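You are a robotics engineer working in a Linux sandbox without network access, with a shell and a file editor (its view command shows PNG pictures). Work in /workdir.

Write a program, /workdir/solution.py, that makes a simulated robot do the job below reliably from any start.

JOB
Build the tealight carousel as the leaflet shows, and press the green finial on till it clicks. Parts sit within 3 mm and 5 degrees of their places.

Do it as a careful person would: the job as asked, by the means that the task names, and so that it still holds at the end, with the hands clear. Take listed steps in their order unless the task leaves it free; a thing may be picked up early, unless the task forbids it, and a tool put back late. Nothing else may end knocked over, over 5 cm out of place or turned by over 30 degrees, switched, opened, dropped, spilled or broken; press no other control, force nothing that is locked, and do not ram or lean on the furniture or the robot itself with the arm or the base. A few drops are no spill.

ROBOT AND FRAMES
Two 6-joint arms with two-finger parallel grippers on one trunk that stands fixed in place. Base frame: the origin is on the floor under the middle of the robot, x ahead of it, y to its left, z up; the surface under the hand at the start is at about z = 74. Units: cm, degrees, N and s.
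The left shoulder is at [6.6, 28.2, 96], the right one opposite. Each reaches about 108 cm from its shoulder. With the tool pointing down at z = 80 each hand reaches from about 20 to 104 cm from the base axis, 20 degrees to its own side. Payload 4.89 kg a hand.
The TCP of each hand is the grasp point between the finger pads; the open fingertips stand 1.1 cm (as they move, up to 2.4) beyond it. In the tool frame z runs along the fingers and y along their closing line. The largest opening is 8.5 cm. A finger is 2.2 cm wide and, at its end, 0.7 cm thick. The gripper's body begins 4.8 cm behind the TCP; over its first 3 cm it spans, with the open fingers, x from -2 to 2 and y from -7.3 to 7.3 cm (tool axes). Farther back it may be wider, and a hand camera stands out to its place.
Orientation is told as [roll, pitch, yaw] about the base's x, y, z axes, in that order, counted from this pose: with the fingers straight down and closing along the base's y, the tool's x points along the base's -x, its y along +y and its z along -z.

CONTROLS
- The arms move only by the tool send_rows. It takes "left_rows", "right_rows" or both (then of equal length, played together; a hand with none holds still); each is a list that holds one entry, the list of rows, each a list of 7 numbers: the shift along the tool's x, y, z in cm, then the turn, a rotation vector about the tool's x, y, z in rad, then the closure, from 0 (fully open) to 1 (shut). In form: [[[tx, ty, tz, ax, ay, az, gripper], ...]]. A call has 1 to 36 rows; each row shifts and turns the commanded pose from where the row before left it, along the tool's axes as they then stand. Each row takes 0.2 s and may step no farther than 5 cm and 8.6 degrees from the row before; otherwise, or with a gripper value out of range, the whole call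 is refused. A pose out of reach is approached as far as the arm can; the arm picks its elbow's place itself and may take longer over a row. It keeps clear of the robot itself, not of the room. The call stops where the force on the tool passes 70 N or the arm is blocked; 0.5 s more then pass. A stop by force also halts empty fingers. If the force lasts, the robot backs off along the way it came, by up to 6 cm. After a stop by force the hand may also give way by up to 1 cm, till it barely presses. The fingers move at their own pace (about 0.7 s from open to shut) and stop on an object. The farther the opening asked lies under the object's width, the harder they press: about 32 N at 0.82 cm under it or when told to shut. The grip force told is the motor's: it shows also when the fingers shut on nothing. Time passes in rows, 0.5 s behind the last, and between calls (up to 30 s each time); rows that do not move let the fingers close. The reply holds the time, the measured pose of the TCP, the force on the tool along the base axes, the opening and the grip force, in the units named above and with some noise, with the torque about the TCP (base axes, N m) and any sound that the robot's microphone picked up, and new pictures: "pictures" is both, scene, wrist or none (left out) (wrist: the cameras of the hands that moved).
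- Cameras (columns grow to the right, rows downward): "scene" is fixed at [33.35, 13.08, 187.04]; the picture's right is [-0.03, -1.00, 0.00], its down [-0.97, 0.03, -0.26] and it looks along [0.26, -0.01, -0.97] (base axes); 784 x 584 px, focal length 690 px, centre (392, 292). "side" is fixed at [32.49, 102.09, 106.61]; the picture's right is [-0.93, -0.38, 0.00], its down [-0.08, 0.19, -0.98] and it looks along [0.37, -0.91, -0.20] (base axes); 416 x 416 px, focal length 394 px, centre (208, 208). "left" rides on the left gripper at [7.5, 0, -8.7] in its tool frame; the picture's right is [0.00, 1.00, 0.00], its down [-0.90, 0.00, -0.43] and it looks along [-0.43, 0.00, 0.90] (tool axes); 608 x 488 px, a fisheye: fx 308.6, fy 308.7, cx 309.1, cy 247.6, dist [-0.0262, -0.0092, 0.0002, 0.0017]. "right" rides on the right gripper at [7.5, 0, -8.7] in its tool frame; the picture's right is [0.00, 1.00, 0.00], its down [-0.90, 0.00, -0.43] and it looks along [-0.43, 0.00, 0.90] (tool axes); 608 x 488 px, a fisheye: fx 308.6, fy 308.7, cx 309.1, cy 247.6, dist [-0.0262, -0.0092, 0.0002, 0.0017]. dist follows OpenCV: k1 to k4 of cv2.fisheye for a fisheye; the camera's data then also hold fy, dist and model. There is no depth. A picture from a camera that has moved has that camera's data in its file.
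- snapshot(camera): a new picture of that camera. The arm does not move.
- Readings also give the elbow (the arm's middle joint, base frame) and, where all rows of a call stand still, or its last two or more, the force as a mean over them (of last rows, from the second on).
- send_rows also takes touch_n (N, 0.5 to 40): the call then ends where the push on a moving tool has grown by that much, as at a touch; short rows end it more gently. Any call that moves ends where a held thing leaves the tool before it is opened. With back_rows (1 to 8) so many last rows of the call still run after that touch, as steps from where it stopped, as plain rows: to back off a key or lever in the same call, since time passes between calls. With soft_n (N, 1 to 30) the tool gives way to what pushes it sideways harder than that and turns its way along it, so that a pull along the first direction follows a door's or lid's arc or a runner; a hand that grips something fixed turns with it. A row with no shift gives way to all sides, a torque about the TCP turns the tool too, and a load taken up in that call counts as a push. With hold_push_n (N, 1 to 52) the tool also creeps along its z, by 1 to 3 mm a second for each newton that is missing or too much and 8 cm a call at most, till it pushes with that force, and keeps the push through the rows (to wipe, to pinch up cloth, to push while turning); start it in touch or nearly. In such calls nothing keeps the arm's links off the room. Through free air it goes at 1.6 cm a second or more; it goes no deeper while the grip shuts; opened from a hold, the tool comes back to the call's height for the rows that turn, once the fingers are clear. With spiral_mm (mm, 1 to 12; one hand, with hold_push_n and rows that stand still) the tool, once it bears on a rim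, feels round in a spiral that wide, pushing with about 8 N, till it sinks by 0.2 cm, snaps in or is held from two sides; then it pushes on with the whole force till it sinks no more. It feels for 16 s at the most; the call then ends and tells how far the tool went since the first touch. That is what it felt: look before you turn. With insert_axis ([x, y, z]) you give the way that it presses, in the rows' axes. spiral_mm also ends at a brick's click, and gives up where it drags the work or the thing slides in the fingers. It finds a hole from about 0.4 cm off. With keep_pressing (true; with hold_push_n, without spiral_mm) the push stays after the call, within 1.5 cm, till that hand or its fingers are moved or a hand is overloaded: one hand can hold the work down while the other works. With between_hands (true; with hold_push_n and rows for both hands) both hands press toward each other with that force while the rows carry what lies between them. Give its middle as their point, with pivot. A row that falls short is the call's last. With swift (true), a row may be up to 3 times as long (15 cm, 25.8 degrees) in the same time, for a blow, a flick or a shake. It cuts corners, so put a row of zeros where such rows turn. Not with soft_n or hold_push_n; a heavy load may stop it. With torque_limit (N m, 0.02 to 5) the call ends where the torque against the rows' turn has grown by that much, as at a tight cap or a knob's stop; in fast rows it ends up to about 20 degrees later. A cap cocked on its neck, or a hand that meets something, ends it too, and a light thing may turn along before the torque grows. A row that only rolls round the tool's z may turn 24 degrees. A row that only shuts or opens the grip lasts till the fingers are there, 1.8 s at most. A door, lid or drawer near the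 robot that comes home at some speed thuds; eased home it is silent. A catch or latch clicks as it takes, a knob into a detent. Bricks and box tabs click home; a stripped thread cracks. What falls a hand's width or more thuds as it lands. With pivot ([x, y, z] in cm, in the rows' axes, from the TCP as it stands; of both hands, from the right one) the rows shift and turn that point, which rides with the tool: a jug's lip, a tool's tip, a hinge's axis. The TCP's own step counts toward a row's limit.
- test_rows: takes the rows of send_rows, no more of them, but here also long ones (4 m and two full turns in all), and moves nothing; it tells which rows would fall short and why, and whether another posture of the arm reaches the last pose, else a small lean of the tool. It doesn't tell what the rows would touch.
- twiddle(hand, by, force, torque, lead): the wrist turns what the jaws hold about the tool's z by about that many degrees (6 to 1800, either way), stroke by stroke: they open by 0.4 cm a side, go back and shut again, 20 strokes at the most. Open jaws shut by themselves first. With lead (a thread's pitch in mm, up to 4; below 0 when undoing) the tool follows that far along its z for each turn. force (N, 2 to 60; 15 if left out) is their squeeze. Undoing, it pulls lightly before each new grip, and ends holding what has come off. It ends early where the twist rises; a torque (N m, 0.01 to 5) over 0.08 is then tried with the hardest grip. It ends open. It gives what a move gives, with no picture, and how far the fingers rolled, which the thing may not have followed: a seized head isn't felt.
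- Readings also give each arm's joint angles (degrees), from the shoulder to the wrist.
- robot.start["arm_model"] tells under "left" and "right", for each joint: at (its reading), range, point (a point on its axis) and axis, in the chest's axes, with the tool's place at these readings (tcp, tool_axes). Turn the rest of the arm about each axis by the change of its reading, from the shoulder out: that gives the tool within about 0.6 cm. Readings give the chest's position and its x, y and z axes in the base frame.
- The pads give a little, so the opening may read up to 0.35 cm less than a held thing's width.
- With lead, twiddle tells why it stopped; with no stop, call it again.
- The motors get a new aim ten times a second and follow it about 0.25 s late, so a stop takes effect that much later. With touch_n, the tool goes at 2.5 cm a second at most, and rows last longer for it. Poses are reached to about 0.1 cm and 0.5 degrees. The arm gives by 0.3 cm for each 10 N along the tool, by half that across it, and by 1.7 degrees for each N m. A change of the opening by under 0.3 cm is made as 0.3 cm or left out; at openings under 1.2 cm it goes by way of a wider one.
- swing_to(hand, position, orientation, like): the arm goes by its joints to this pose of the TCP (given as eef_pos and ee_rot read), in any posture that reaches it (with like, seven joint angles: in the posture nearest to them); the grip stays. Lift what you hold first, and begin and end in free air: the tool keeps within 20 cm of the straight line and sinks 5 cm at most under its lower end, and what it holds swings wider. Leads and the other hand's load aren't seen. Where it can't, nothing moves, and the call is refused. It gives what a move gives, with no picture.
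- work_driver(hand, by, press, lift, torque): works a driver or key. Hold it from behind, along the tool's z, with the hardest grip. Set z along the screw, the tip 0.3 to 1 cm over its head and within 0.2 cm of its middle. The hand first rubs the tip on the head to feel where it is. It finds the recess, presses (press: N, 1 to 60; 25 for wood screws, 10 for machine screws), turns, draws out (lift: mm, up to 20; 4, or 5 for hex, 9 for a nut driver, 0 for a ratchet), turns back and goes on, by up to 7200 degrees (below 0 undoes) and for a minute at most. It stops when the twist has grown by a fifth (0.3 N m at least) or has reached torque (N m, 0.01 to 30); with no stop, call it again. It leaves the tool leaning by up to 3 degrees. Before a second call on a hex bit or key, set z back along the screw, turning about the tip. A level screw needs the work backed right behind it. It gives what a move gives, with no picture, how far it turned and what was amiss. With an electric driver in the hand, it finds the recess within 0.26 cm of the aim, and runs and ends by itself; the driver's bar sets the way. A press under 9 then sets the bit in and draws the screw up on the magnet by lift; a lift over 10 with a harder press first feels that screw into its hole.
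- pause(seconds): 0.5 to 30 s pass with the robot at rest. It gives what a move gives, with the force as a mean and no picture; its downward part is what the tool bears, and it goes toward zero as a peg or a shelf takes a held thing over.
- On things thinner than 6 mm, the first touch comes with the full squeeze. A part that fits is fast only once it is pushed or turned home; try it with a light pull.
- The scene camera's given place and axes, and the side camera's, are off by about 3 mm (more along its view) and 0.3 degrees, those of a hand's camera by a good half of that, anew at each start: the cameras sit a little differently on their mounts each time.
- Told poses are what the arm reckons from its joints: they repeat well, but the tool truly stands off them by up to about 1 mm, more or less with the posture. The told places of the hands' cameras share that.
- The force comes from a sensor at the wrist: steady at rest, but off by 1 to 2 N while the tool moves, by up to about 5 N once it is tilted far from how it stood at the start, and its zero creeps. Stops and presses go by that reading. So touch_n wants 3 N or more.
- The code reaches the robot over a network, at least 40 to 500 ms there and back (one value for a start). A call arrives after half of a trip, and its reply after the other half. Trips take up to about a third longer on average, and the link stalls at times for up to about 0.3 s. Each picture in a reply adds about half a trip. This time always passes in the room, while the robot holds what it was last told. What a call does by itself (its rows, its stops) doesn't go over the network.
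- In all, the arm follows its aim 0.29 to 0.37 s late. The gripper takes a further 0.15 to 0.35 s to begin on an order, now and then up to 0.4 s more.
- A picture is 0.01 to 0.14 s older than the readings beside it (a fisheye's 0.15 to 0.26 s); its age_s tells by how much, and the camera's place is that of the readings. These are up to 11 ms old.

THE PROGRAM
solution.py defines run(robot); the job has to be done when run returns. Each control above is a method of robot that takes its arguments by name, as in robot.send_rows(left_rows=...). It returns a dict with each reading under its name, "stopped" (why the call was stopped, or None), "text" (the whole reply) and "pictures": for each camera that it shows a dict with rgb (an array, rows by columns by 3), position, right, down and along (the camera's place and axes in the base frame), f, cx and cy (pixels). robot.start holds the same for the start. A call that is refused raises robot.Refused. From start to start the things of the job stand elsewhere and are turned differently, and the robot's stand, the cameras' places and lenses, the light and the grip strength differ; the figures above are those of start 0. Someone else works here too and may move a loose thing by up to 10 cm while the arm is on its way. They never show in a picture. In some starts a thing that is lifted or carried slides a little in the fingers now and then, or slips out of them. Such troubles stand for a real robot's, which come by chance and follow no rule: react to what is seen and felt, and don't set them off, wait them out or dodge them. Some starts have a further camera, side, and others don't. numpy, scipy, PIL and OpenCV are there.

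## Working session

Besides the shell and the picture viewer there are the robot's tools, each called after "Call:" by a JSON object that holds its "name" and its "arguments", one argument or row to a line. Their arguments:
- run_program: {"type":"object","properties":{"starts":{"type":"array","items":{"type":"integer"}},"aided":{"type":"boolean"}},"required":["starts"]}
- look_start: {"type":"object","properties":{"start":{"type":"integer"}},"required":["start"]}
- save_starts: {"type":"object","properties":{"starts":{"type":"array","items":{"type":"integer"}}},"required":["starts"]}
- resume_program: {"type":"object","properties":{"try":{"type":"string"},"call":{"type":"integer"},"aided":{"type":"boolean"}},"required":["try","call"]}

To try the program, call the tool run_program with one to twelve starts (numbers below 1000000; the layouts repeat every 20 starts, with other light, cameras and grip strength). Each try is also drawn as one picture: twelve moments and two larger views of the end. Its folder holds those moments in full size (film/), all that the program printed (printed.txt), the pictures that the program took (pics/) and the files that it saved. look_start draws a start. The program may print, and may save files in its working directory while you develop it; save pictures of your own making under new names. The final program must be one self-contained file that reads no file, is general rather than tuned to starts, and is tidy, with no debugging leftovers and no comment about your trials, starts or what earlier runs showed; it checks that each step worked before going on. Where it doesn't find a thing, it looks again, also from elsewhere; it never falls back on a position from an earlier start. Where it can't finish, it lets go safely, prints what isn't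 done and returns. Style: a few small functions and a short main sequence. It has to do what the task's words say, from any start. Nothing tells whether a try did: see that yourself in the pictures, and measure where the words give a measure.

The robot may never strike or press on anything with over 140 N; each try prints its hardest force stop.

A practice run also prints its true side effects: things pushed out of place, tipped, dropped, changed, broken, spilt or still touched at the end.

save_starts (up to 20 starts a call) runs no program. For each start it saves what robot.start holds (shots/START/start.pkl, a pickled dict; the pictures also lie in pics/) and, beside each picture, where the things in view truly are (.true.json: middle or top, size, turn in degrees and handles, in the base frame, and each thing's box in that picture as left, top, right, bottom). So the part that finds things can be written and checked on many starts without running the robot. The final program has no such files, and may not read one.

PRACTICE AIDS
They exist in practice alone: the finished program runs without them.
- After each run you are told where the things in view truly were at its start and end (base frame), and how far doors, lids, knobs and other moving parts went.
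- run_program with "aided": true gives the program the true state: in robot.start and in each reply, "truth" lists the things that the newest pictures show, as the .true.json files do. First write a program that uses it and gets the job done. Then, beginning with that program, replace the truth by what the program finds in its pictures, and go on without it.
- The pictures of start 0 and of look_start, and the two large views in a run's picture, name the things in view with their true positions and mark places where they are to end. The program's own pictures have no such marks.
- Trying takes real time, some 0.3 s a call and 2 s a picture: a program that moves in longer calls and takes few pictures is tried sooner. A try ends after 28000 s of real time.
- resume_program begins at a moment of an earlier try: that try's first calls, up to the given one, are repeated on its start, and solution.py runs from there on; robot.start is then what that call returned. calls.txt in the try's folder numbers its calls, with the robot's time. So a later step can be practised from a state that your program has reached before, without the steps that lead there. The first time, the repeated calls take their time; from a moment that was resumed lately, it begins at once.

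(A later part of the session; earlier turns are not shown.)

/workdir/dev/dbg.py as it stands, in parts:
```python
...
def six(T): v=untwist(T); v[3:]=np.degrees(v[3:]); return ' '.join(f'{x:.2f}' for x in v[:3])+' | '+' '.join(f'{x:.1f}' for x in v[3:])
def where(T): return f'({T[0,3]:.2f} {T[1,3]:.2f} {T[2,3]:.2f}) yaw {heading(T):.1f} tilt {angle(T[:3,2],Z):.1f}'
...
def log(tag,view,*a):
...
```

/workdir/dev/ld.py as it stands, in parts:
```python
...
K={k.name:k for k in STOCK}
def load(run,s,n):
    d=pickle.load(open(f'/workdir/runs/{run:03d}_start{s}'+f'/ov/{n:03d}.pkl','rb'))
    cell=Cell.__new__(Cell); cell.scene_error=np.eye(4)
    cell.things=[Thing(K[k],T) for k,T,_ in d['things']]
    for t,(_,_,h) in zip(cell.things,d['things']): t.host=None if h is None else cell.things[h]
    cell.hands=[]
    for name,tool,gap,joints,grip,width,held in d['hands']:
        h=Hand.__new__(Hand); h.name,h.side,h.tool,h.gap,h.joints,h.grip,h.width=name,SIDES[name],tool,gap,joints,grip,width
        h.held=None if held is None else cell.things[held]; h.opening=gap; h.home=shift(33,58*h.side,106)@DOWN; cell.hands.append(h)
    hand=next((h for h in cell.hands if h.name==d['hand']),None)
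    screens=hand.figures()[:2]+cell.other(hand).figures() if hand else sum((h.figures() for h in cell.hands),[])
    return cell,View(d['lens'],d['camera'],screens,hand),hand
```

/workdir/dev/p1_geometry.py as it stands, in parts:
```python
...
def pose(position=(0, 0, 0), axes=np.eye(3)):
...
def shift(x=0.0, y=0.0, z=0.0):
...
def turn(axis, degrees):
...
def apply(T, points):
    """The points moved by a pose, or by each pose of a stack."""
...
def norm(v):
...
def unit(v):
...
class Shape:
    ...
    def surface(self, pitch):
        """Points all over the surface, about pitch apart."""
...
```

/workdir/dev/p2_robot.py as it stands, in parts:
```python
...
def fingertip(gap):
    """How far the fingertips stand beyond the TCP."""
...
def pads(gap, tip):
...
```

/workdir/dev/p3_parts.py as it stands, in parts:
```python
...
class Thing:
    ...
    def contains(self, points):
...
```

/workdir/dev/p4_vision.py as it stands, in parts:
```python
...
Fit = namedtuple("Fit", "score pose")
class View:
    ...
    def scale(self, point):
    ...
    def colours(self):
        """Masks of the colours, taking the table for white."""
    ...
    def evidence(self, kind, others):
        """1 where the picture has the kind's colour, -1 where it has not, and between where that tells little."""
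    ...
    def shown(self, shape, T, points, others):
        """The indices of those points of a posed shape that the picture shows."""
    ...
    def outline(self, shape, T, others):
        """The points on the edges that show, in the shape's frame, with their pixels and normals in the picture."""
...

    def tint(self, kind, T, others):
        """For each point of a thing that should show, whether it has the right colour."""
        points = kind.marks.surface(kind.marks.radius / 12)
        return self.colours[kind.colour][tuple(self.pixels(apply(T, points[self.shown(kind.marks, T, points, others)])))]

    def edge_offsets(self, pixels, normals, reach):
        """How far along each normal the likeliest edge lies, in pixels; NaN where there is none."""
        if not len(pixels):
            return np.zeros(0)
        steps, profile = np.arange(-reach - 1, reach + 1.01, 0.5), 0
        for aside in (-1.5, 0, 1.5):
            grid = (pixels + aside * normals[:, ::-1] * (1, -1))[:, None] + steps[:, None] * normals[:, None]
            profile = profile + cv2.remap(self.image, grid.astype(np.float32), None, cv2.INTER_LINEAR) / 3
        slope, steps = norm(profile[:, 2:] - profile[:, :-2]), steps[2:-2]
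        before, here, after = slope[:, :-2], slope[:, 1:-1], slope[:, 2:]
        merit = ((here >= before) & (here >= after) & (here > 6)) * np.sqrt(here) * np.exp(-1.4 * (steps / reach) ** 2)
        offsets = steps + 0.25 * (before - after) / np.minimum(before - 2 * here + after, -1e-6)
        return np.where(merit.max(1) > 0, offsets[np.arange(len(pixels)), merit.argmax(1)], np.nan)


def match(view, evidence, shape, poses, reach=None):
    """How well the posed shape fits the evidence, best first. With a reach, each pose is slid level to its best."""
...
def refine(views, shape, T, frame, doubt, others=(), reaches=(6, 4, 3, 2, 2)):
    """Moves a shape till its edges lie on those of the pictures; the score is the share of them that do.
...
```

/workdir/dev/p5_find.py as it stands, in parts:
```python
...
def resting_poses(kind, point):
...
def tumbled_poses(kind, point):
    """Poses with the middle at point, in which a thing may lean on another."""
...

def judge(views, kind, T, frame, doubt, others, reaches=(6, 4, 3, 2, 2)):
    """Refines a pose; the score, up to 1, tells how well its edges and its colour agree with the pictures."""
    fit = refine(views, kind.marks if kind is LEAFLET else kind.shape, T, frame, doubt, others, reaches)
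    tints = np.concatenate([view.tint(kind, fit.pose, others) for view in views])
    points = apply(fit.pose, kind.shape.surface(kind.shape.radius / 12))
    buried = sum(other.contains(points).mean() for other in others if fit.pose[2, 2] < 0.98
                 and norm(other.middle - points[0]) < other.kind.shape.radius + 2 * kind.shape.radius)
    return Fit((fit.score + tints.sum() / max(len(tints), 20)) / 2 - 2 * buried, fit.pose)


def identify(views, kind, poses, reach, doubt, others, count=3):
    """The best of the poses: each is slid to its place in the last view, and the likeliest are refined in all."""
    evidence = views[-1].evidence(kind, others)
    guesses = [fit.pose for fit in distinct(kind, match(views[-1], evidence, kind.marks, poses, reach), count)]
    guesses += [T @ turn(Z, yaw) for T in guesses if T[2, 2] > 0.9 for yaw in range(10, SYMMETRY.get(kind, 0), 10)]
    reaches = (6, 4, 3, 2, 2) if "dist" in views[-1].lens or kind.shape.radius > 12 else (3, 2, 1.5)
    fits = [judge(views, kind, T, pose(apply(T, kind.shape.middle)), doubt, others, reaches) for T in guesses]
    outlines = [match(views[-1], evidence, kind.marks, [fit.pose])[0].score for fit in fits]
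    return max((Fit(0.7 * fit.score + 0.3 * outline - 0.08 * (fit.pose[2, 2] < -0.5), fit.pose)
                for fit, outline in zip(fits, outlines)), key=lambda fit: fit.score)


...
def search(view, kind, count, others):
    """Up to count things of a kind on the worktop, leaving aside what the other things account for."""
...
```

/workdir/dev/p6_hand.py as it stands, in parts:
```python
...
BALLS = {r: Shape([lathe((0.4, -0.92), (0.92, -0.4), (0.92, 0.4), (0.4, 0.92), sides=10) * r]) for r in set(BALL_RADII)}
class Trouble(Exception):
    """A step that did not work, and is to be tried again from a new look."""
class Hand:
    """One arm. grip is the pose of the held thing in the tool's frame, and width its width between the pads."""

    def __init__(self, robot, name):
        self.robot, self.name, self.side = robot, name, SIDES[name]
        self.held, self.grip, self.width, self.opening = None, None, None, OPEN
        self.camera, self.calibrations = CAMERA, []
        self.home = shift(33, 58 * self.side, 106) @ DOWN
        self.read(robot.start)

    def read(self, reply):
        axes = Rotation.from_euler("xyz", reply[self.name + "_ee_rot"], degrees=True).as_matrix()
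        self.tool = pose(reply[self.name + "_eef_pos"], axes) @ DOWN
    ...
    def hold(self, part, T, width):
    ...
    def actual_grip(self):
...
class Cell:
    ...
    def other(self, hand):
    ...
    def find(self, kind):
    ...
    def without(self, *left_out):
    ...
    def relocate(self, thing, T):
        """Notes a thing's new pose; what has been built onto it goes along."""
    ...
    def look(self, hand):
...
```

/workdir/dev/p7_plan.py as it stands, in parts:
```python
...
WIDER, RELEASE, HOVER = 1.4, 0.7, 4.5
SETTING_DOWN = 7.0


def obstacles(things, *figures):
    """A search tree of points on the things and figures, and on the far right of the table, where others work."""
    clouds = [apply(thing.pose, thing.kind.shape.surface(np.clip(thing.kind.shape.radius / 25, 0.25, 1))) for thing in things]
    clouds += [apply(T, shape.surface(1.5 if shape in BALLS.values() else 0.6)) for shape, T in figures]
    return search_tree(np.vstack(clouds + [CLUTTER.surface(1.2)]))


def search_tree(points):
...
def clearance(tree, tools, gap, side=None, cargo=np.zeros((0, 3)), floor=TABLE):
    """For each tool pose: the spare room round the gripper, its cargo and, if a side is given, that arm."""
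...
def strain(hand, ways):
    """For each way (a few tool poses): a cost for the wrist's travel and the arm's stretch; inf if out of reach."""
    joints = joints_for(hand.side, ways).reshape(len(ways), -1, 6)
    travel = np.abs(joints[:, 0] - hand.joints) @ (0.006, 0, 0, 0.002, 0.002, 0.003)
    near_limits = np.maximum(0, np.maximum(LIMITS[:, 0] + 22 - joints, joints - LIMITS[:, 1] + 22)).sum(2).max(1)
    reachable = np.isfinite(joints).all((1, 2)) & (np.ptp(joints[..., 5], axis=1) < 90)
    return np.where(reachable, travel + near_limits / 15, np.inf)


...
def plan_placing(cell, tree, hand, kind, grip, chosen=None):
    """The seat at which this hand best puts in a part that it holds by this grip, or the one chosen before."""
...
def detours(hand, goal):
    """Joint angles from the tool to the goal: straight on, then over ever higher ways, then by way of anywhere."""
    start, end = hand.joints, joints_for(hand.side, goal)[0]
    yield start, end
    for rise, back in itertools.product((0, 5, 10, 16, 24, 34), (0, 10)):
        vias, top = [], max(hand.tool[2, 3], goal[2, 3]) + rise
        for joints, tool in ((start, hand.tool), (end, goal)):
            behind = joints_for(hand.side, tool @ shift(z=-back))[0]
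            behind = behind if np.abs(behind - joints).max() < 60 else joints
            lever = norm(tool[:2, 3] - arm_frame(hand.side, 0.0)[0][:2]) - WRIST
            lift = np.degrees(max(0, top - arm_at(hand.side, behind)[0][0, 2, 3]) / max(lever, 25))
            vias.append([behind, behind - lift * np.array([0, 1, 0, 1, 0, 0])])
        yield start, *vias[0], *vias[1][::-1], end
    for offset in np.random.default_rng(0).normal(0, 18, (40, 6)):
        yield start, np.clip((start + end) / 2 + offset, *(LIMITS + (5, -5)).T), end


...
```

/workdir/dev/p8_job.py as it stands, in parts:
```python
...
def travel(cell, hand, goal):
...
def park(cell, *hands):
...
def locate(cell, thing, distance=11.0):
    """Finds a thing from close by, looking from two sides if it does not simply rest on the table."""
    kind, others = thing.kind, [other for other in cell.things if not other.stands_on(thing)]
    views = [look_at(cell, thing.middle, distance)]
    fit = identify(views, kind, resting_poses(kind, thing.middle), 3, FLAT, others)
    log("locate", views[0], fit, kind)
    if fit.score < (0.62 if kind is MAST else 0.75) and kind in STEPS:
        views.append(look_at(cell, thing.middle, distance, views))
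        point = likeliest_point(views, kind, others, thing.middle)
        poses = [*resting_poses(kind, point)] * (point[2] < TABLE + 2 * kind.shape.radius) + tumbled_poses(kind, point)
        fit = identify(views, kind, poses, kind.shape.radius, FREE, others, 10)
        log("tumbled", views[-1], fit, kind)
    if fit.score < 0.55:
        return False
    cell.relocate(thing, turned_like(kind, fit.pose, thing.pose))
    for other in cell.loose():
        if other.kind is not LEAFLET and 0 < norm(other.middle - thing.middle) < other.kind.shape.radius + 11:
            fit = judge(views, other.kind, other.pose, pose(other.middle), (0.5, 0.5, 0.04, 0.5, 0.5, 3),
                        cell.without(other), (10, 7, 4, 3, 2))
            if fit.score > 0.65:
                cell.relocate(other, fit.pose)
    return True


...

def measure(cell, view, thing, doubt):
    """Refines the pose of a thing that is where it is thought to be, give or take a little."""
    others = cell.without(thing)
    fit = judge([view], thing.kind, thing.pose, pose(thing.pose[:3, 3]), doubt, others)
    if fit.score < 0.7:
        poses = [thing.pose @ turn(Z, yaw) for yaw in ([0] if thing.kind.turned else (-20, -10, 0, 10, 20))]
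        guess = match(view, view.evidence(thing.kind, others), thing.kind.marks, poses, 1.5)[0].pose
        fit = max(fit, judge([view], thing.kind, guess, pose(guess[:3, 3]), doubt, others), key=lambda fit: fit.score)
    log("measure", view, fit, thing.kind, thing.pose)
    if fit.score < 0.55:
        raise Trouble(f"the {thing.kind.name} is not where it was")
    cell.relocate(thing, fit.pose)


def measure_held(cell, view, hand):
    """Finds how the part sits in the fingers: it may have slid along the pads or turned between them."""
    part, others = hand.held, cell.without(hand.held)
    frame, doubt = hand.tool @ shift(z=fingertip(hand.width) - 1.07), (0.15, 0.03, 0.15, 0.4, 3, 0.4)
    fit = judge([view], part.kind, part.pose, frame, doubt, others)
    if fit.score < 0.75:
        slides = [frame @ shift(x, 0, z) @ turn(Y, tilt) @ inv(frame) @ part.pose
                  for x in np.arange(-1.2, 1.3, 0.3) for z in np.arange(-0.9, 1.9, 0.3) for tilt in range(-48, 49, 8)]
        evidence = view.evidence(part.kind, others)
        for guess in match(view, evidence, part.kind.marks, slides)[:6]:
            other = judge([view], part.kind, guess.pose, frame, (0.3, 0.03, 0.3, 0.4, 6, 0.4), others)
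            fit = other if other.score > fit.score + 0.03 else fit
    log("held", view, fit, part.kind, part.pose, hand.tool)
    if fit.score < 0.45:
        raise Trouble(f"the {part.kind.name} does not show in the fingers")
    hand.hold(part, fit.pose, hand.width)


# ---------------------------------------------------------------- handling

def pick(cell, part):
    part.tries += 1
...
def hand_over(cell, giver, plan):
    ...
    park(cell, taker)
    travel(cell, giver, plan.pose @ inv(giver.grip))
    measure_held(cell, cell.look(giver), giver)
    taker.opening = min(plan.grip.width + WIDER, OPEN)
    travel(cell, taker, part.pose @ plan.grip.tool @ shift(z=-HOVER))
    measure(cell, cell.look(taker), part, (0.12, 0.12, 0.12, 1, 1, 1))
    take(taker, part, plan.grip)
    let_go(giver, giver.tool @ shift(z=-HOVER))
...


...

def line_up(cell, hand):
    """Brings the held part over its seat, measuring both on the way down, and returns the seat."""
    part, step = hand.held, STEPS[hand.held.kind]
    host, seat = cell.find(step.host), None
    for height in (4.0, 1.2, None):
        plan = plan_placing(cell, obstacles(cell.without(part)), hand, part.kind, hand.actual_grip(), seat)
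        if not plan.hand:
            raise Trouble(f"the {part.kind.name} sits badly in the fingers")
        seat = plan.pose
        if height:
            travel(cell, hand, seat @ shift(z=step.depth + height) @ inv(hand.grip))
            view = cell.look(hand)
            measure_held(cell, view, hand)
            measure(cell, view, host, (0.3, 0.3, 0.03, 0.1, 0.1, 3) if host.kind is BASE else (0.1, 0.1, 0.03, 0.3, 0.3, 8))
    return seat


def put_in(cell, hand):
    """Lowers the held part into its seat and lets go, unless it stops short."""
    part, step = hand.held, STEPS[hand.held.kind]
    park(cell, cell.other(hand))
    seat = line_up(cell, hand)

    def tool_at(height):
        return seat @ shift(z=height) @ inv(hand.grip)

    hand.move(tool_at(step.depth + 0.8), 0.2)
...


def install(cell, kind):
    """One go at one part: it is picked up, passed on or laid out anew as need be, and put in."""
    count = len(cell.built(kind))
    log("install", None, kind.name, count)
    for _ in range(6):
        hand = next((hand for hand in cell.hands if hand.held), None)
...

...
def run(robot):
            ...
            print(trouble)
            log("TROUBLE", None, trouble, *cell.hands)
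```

View /workdir/v/ov.png

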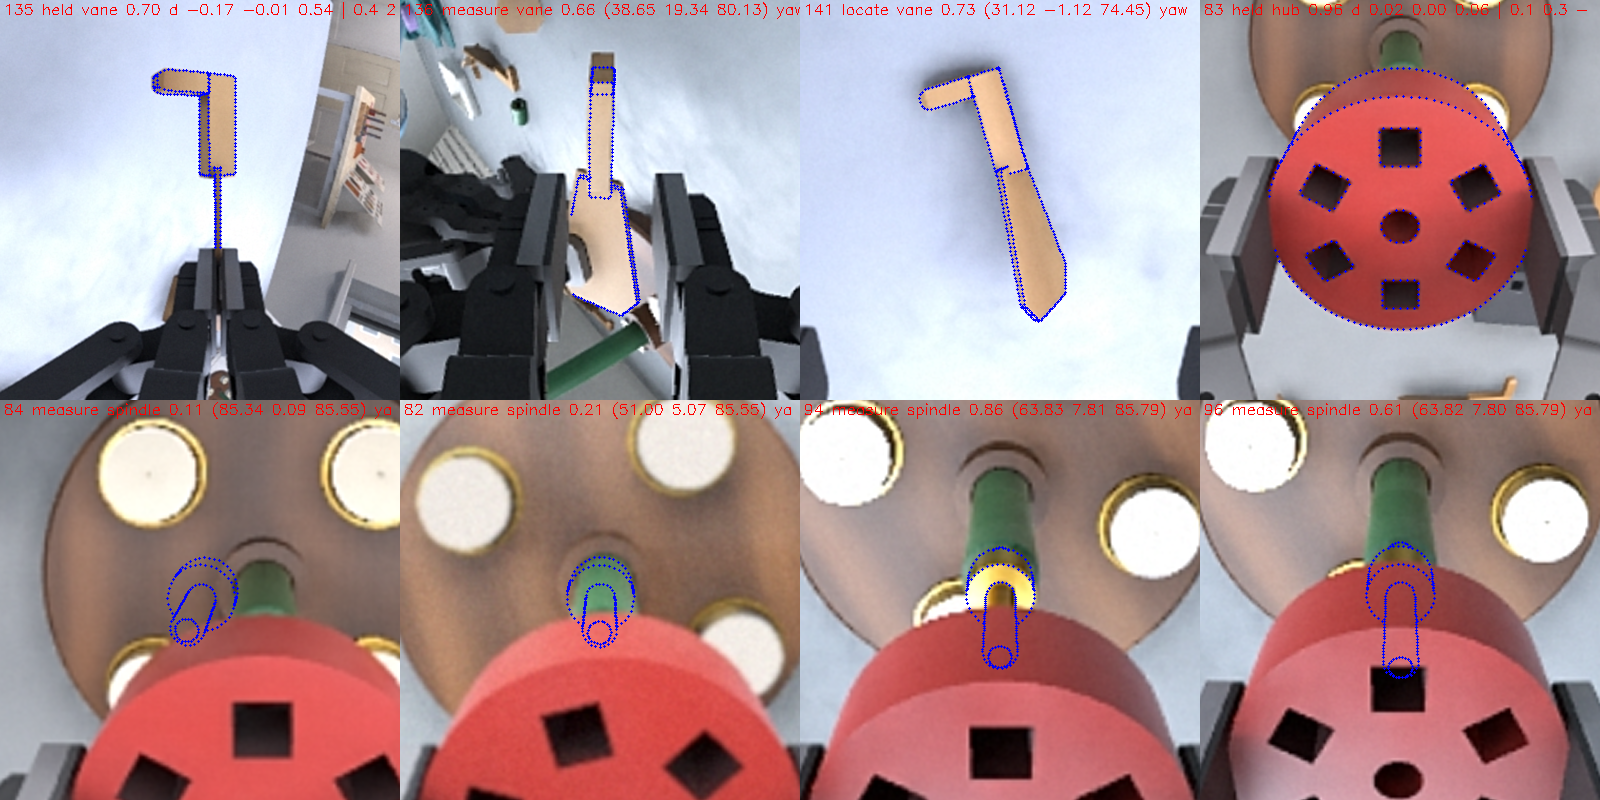

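```bash
cd /workdir/dev; cat > t5.py <<'E'
from ld import *
from dbg import six
for r,a in ((8,119),(8,135),(7,110),(7,128)):
    c,v,h=load(r,0,a); c2,v2,h2=load(r,0,a+1)
    part=h.held; nominal=part.pose; fr=h.tool@shift(z=1.3); others=c.without(part)
    def show(n,f): print(n,round(f.score,2),six(inv(fr)@f.pose@inv(nominal)@fr))
    print(r,a,'giver moved',six(inv(h.tool)@c2.other(h2).tool))
    d=(0.15, 0.03, 0.15, 0.4, 3, 0.4)
    show('giver',refine([v],VANE.shape,nominal,fr,d,others))
    show('joint',refine([v,v2],VANE.shape,nominal,fr,d,others,(12,8,6,4,3,2,2)))
    show('joint free',refine([v,v2],VANE.shape,nominal,fr,FREE,others,(12,8,6,4,3,2,2)))
    show('taker',refine([v2],VANE.shape,nominal,fr,d,others,(12,8,6,4,3,2,2)))
E
OMP_NUM_THREADS=1 python t5.py
```

```text
8 119 giver moved 0.00 -0.00 0.00 | -0.0 -0.0 -0.0
giver 0.9 0.01 0.01 0.07 | 0.0 -0.5 -0.3
joint 0.75 -0.01 -0.01 -0.01 | -0.1 0.0 0.0
joint free 0.75 -0.01 -0.01 -0.01 | -0.2 0.0 -0.0
taker 0.9 -0.07 0.05 0.01 | 0.1 0.3 -0.5
8 135 giver moved 0.00 0.00 0.00 | -0.0 -0.0 0.0
giver 0.94 -0.08 -0.00 0.07 | 0.1 0.7 -0.3
joint 0.78 -0.06 -0.01 -0.12 | -0.1 0.3 0.0
joint free 0.8 -0.06 -0.02 -0.11 | -0.3 0.3 -0.0
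taker 0.87 -0.11 0.04 -0.10 | 0.2 0.7 -0.5
7 110 giver moved 0.00 0.00 -0.00 | 0.0 0.0 0.0
giver 0.93 0.09 0.00 0.22 | 0.1 -3.5 -0.2
joint 0.81 0.10 -0.00 0.13 | 0.1 -3.5 -0.1
joint free 0.81 0.10 -0.00 0.12 | 0.4 -3.6 -0.0
taker 0.29 -0.19 0.01 -0.02 | 0.2 3.0 0.1
7 128 giver moved 0.00 -0.00 -0.00 | 0.0 -0.0 0.0
giver 0.92 -0.02 0.00 0.06 | 0.4 0.5 -0.2
joint 0.8 -0.01 -0.01 -0.18 | -0.1 0.1 0.0
joint free 0.8 -0.01 -0.02 -0.18 | -0.2 0.1 0.1
taker 0.89 -0.04 0.06 -0.16 | 0.4 0.4 -0.5
```

```bash
cd /workdir/dev; python - <<'E'
s=open('p4_vision.py').read()
old=s[s.index('    def tint('):s.index('    def edge_offsets(')]
s=s.replace(old,'''    def tint(self, kind, T, others):
        """For evenly spread pixels at which a thing should show, whether they have its colour."""
        pitch, points = kind.marks.radius / 16, kind.marks.surface(kind.marks.radius / 16)
        pixels = self.pixels(apply(T, points[self.shown(kind.marks, T, points, others)]))
        spread = np.unique(pixels // (pitch * self.scale(T[:3, 3])), axis=1, return_index=True)[1]
        return self.colours[kind.colour][tuple(pixels[:, spread])]

''')
open('p4_vision.py','w').write(s)
E
cat > t5.py <<'E'
from ld import *
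import re,collections
res=collections.defaultdict(list)
for r,s in ((7,0),(8,0),(8,1),(8,2)):
    for l in open(f'../runs/{r:03d}_start{s}/log.txt').read().split('\n')[:140 if s==0 else 84]:
        w=l.split()
        if len(w)>3 and w[1] in('locate','held','measure'):
            c,v,h=load(r,s,int(w[0])); k=K[w[2]]
            if w[1]=='held': th=h.held
            else:
                p=np.array(re.search(r'\((.*?)\)',l).group(1).split(),float); th=min([t for t in c.things if t.kind is k],key=lambda t:norm(t.pose[:3,3]-p))
            o=c.without(th)
            if w[1]=='locate':
                f=identify([v],k,resting_poses(k,th.middle),3,FLAT,o); T=f.pose; extra=f.score
            else: T=th.pose; extra=0
            f=refine([v],k.shape,T,pose(T[:3,3]),(.1,.1,.1,1,1,1),o); t=v.tint(k,f.pose,o)
            res[w[1],k.name].append(f'{f.score*100:.0f}/{t.mean()*100:.0f}'+(f'={extra*100:.0f}' if extra else f'n{len(v.outline(k.shape,f.pose,o)[0])}'))
for k in sorted(res): print(k,' '.join(res[k][::max(1,len(res[k])//14)]))
E
OMP_NUM_THREADS=1 python t5.py
```

```text
('held', 'hub') 97/90n319 97/90n319 98/95n308 98/94n308 97/97n316 97/96n313
('held', 'mast') 71/77n178 80/80n178 71/90n189 76/89n188 72/90n189 78/90n188 76/90n189 78/90n188 73/90n188 78/90n188 75/90n188 77/90n188 76/90n187 78/89n188 72/93n190 75/84n182 74/90n187 78/83n184
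('held', 'spindle') 91/79n149 98/79n148 93/74n147 97/73n148 92/67n143 92/68n143 87/73n149 92/71n146
('held', 'tealight') 95/77n98 97/77n109 91/61n118 84/71n116 89/76n119 97/81n109 89/67n118 86/73n120 99/88n100 88/77n109 87/61n114 86/48n108 92/52n119 96/46n109 88/51n102 82/36n110
('held', 'vane') 89/64n233 93/79n82 99/73n83 93/60n233 87/89n88 90/86n87 89/74n210 99/77n85 89/68n84 95/68n232
('locate', 'base') 89/94=88 91/95=88 91/93=92 88/95=92
('locate', 'hub') 97/93=92 97/95=93 98/99=96 100/99=94
('locate', 'mast') 86/73=74 87/72=77 88/70=72 84/73=74
('locate', 'spindle') 98/86=87 97/74=84 85/80=82 97/83=88
('locate', 'tealight') 88/89=90 94/93=93 81/91=88 79/88=86 90/91=91 93/92=93 77/91=88 87/88=89 85/92=91 87/92=92 93/90=92 87/88=89 92/90=92 88/92=92 89/92=91 90/91=92
('locate', 'vane') 87/93=87 85/91=84 84/98=90 95/95=93 85/89=85
('measure', 'base') 90/92n545 85/89n473 91/90n592 91/94n586 92/91n613 87/95n607 92/94n659 93/96n612 93/94n643 93/95n615 85/90n509 80/90n527 84/82n520 91/95n557 86/87n486 88/97n546 90/94n639
('measure', 'hub') 98/92n335 98/93n319 97/92n308 97/90n294 97/96n284 97/95n274 99/95n335 98/94n319 96/93n300 96/91n290 98/97n326 98/96n329
('measure', 'mast') 77/89n199 76/72n202 87/84n202 88/86n180 83/69n206 77/77n202 89/84n202 84/80n182 79/62n206 87/83n204 91/85n204 78/79n170 83/66n206 73/78n204 92/81n204 93/80n183
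('measure', 'spindle') 95/87n177 96/81n167 89/79n74 60/55n12 96/67n177 96/83n166 90/81n66 65/57n14 82/75n166 78/71n147 0/nann0 95/83n176 93/86n147 0/nann0
('measure', 'tealight') 82/90n134 87/91n136 77/92n134 80/88n134 80/92n134 90/91n136 81/91n134 77/89n134 88/91n136 90/93n136 95/92n132 80/90n138 86/90n134 85/92n136 86/92n136 90/91n136
('measure', 'vane') 66/81n330 88/75n257 85/85n130 92/83n324 90/80n243 95/90n130 92/95n263 89/76n253 88/83n127 95/93n324 48/72n292/workdir/dev/t5.py:17: RuntimeWarning: Mean of empty slice.
  res[w[1],k.name].append(f'{f.score*100:.0f}/{t.mean()*100:.0f}'+(f'={extra*100:.0f}' if extra else f'n{len(v.outline(k.shape,f.pose,o)[0])}'))
numpy/_core/_methods.py:144: RuntimeWarning: invalid value encountered in scalar divide
  ret = ret.dtype.type(ret / rcount)
```

```bash
cd /workdir/dev; python - <<'E'
s=open('p5_find.py').read()
old=s[s.index('def judge('):s.index('def identify(')]
s=s.replace(old,'''def judge(views, kind, T, frame, doubt, others, reaches=(6, 4, 3, 2, 2), colour=0.2):
    """Refines a pose; the score, up to 1, tells how well its edges and its colour agree with the pictures."""
    fit = refine(views, kind.marks if kind is LEAFLET else kind.shape, T, frame, doubt, others, reaches)
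    tints = np.concatenate([view.tint(kind, fit.pose, others) for view in views])
    points = apply(fit.pose, kind.shape.surface(kind.shape.radius / 12))
    buried = sum(other.contains(points).mean() for other in others if fit.pose[2, 2] < 0.98
                 and norm(other.middle - points[0]) < other.kind.shape.radius + 2 * kind.shape.radius)
    return Fit((1 - colour) * fit.score + colour * tints.sum() / max(len(tints), 20) - 2 * buried, fit.pose)


''')
s=s.replace("doubt, others, reaches) for T in guesses]","doubt, others, reaches, 0.5) for T in guesses]")
open('p5_find.py','w').write(s)

s=open('p8_job.py').read()
s=s.replace("poses = [*resting_poses(kind, point)] * (point[2] < TABLE + 2 * kind.shape.radius) + tumbled_poses(kind, point)",
 "poses = [*resting_poses(kind, point), *tumbled_poses(kind, point)] if point[2] < TABLE + 12 else tumbled_poses(kind, point)")
old=s[s.index('def measure(cell'):s.index('# ---------------------------------------------------------------- handling')]
s=s.replace(old,'''def measure(cell, view, thing, doubt):
    """Refines the pose of a thing that is where it is thought to be, give or take a little, unless it is hidden."""
    kind, others = thing.kind, cell.without(thing)
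    if len(view.outline(kind.shape, thing.pose, others)[0]) < 40:
        return
    fit = judge([view], kind, thing.pose, pose(thing.pose[:3, 3]), doubt, others)
    if fit.score < 0.72:
        poses = [thing.pose @ turn(Z, yaw) for yaw in ((0, -10, 10, -20, 20) if kind in SYMMETRY else [0])]
        for guess in match(view, view.evidence(kind, others), kind.marks, poses, 1.5):
            other = judge([view], kind, guess.pose, pose(guess.pose[:3, 3]), doubt, others)
            fit = other if other.score > fit.score + 0.05 else fit
    log("measure", view, fit, thing.kind, thing.pose)
    if fit.score < 0.55:
        raise Trouble(f"the {kind.name} is not where it was")
    cell.relocate(thing, fit.pose)


def measure_held(cell, views, hand):
    """Finds how the part sits in the fingers: it may have slid along the pads or turned between them."""
    part, others = hand.held, cell.without(hand.held)
    frame = hand.tool @ shift(z=fingertip(hand.width) - 1.07)
    fit = judge(views, part.kind, part.pose, frame, (0.15, 0.03, 0.15, 0.4, 3, 0.4), others, (8, 6, 4, 3, 2, 2))
    if fit.score < 0.72:
        slides = [frame @ shift(x, 0, z) @ turn(Y, tilt) @ inv(frame) @ part.pose
                  for x in np.arange(-1.2, 1.3, 0.3) for z in np.arange(-0.9, 1.9, 0.3) for tilt in range(-48, 49, 8)]
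        for guess in match(views[-1], views[-1].evidence(part.kind, others), part.kind.marks, slides)[:8]:
            other = judge(views, part.kind, guess.pose, frame, (0.3, 0.03, 0.3, 0.4, 6, 0.4), others)
            fit = other if other.score > fit.score + 0.05 else fit
    log("held", views[-1], fit, part.kind, part.pose, hand.tool)
    if fit.score < 0.45:
        raise Trouble(f"the {part.kind.name} does not show in the fingers")
    hand.hold(part, fit.pose, hand.width)


''')
s=s.replace('''    measure_held(cell, cell.look(giver), giver)
''','''    view = cell.look(giver)
    measure_held(cell, [view], giver)
''')
s=s.replace('''    measure(cell, cell.look(taker), part, (0.12, 0.12, 0.12, 1, 1, 1))
''','''    measure_held(cell, [view, cell.look(taker)], giver)
''')
old=s[s.index('def line_up('):s.index('def put_in(')]
s=s.replace(old,'''def line_up(cell, hand):
    """Brings the held part over its seat and returns the seat.

    It measures both of them twice: from a little aside, where the part hides nothing, and from just above.
    """
    part, step = hand.held, STEPS[hand.held.kind]
    host, seat = cell.find(step.host), None
    for height, aside in ((3.5, 4.5), (1.2, 0), (None, None)):
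        tree = obstacles(cell.without(part))
        seat = plan_placing(cell, tree, hand, part.kind, hand.actual_grip(), seat).pose
        if seat is None:
            raise Trouble(f"the {part.kind.name} sits badly in the fingers")
        if height:
            over = seat @ shift(z=step.depth + height) @ inv(hand.grip)
            tools = np.array([pose(-share * aside * unit(over[:3, 0] * (1, 1, 0))) @ over for share in (1, 0.6, 0.3)])
            free = (clearance(tree, tools, hand.width, hand.side) > 0.5) & (strain(hand, tools[:, None]) < np.inf)
            travel(cell, hand, [*tools[free], over][0])
            view = cell.look(hand)
            measure_held(cell, [view], hand)
            measure(cell, view, cell.find(BASE), (0.3, 0.3, 0.03, 0.05, 0.05, 3))
            if host.kind is not BASE:
                measure(cell, view, host, (0.1, 0.1, 0.03, 0.3, 0.3, 8))
    return seat


''')
s=s.replace('''            install(cell, kind)
    park(cell, *cell.hands)
''','''            install(cell, kind)
            for hand in cell.hands:
                hand.whim = 0
    park(cell, *cell.hands)
''')
s=s.replace('''            log("TROUBLE", None, trouble, *cell.hands)
''','''            log("TROUBLE", None, trouble, *cell.hands)
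            for hand in cell.hands:
                hand.whim += 0.4
            if cell.hands[0].whim > 2:  # DEBUG
                return  # DEBUG
''')
open('p8_job.py','w').write(s)

s=open('p6_hand.py').read()
s=s.replace('''        self.camera, self.calibrations = CAMERA, []
''','''        self.camera, self.calibrations, self.whim = CAMERA, [], 0.0
''')
s=s.replace('''    """One arm. grip is the pose of the held thing in the tool's frame, and width its width between the pads."""''',
'''    """One arm. grip is the pose of the held thing in the tool's frame, and width its width between the pads.

    whim is the share of chance in its plans, which grows with each failure so that the next go differs.
    """''')
open('p6_hand.py','w').write(s)
s=open('p7_plan.py').read()
s=s.replace("return np.where(reachable, travel + near_limits / 15, np.inf)","return np.where(reachable, travel + near_limits / 15 + hand.whim * CHANCE.random(len(ways)), np.inf)")
s=s.replace("SETTING_DOWN = 7.0\n","SETTING_DOWN = 7.0\nCHANCE = np.random.default_rng(0)\n").replace("np.random.default_rng(0).normal(0, 18, (40, 6))","CHANCE.normal(0, 18, (40, 6))")
s=s.replace('''    clouds += [apply(T, shape.surface(1.5 if shape in BALLS.values() else 0.6)) for shape, T in figures]
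    return search_tree(np.vstack(clouds + [CLUTTER.surface(1.2)]))
''','''    clouds += [apply(T, shape.surface(1.5 if shape in BALLS.values() else 0.6)) for shape, T in figures]
    return search_tree(np.vstack(clouds + [CLUTTER.surface(1.2)]))
''')
open('p7_plan.py','w').write(s)
s=open('ld.py').read()
s=s.replace("h.opening=gap;","h.opening=gap; h.whim=0;")
open('ld.py','w').write(s)
E
python -c "import p8_job"; (OMP_NUM_THREADS=1 python tv.py 0 2 4 6 8 10 12 14 16 18 > /tmp/a.txt &  OMP_NUM_THREADS=1 python tv.py 1 3 5 7 9 11 13 15 17 19 > /tmp/b.txt; wait); cat /tmp/a.txt /tmp/b.txt | cut -c1-220
```

```text
0: base[.88] leaf[.62] bloc[.8] hold[.84] mast[]e[None] hub[.92] fini[.86] teal[.93 .93 .93 .94] vane[.93 .91 .9 .83 .89 .81] spin[.79] 4.8
2: base[.96] leaf[.63] bloc[.87] hold[.8] mast[.71] hub[.94] fini[.93] teal[.93 .93 .94]e[.8 11.2 .7 .8] vane[.9 .8 .9 .87 .87 .84] spin[.81] 4.3
4: base[.95] leaf[.72] bloc[.88] hold[.89] mast[.68] hub[.93] fini[.88] teal[.94 .92 .91 .84] vane[.9 .91 .93 .92 .91 .87] spin[.86] 4.1
6: base[.95] leaf[.65] bloc[.84] hold[.88] mast[.76] hub[.94] fini[.93] teal[.68 .89 .89 .89 .88] vane[.83 .91 .9 .92 .87 .87]e[.9 .9 .8 1.8 .8 .8] spin[.89] 3.9
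8: base[.89] leaf[.67] bloc[.82] hold[.5 .56] mast[.64 .45] hub[.96] fini[.89] teal[.91 .89 .91 .92] vane[.85 .89 .83 .82 .75]e[.3 .3 .4 15.0 .2 .3] spin[.83] 4.9
10: base[.91] leaf[.73] bloc[.82] hold[.71] mast[.66] hub[.95] fini[.88] teal[.9 .92 .91 .91] vane[.91 .84 .86 .86]e[1.9 .2 .4 15.2 .3 .4] spin[.82] 4.3
12: base[.93] leaf[.72] bloc[.84] hold[.78] mast[.75 .49] hub[.93] fini[.89] teal[.91 .94 .91 .88] vane[.9 .93 .89 .88 .85 .89] spin[.72] 4.4
14: base[.91] leaf[.67] bloc[.83] hold[.46 .67] mast[.66] hub[.95] fini[.91] teal[.94 .95 .92 .92] vane[.88 .85 .81 .73 .72]e[.8 .7 .6 .6 6.3 .6] spin[.8] 5.4
16: base[.93] leaf[.69] bloc[.84] hold[.62] mast[.75] hub[.94] fini[.84] teal[.89 .93 .94]e[8.6 .3 .3 .3] vane[.89 .89 .91 .81 .66]e[.3 8.5 .8 .3 .3 .3] spin[.78] 4.6
18: base[.91] leaf[.69] bloc[.78] hold[.81] mast[.7] hub[.95] fini[.84] teal[.84 .85 .85 .85] vane[.9 .91 .92 .83 .88 .82] spin[.88] 4.7
1: base[.96] leaf[.67] bloc[.85] hold[.8] mast[.7] hub[.95] fini[.91] teal[.87 .88 .88 .85] vane[.91 .89 .83 .9 .87]e[.6 9.9 .2 .5 .3 .4] spin[.89] 5.2
3: base[.92] leaf[.68] bloc[.83] hold[.89] mast[.75] hub[.95] fini[.89] teal[.64 .65 .9 .88 .87 .87] vane[.94 .91 .88 .78 .88 .81] spin[.79] 5.4
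5: base[.91] leaf[.76] bloc[.8] hold[.82] mast[.7] hub[.95] fini[.83] teal[.91 .91 .92 .86] vane[.86 .89 .89 .9 .87 .85] spin[.82] 3.4
7: base[.92] leaf[.62] bloc[.8] hold[.86] mast[.67 .54]e[1.6] hub[.93] fini[.91] teal[.94 .9 .88 .83] vane[.9 .9 .89 .84 .88 .87] spin[.72] 4.5
9: base[.92] leaf[.66] bloc[.81] hold[.89] mast[.76] hub[.95] fini[.9] teal[.87 .88 .87 .87] vane[.92 .93 .86 .89 .87 .84] spin[.85] 5.1
11: base[.92] leaf[.69] bloc[.82] hold[.83] mast[.62] hub[.83] fini[.83] teal[.88 .87 .8 .8] vane[.93 .9 .9 .91 .9 .7] spin[.73] 4.9
13: base[.97] leaf[.68] bloc[.85] hold[.7]e[3.2] mast[.73 .46] hub[.63]e[2.5] fini[.88] teal[.96 .91 .9 .76] vane[.91 .84 .91 .86 .85 .91] spin[.84] 4.3
15: base[.88] leaf[.69] bloc[.7] hold[.84] mast[]e[None] hub[.96] fini[.85] teal[.91 .92 .88 .82] vane[.87 .87 .85 .8 .65]e[1.1 1.0 1.4 1.0 .9 23.8] spin[.71] 4.7
17: base[.92]e[1.6] leaf[.72] bloc[.85] hold[.79]e[1.3] mast[.69 .48]e[1.5] hub[.95]e[1.4] fini[.9]e[1.3] teal[.93 .92 .92 .93]e[2.0 1.7 1.6 1.9] vane[.9 .86 .85 .88 .84 .74]e[1.2 1.3 1.2 1.2 1.4 1.3] spin[.83]e[1.6] 5.2
19: base[.94] leaf[.74] bloc[.85] hold[.89] mast[.71 .62] hub[.96] fini[.89] teal[.86 .87 .84 .87] vane[.92 .9 .9 .86 .89]e[.9 .9 .9 .8 .8 12.4] spin[.73] 4.7
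```

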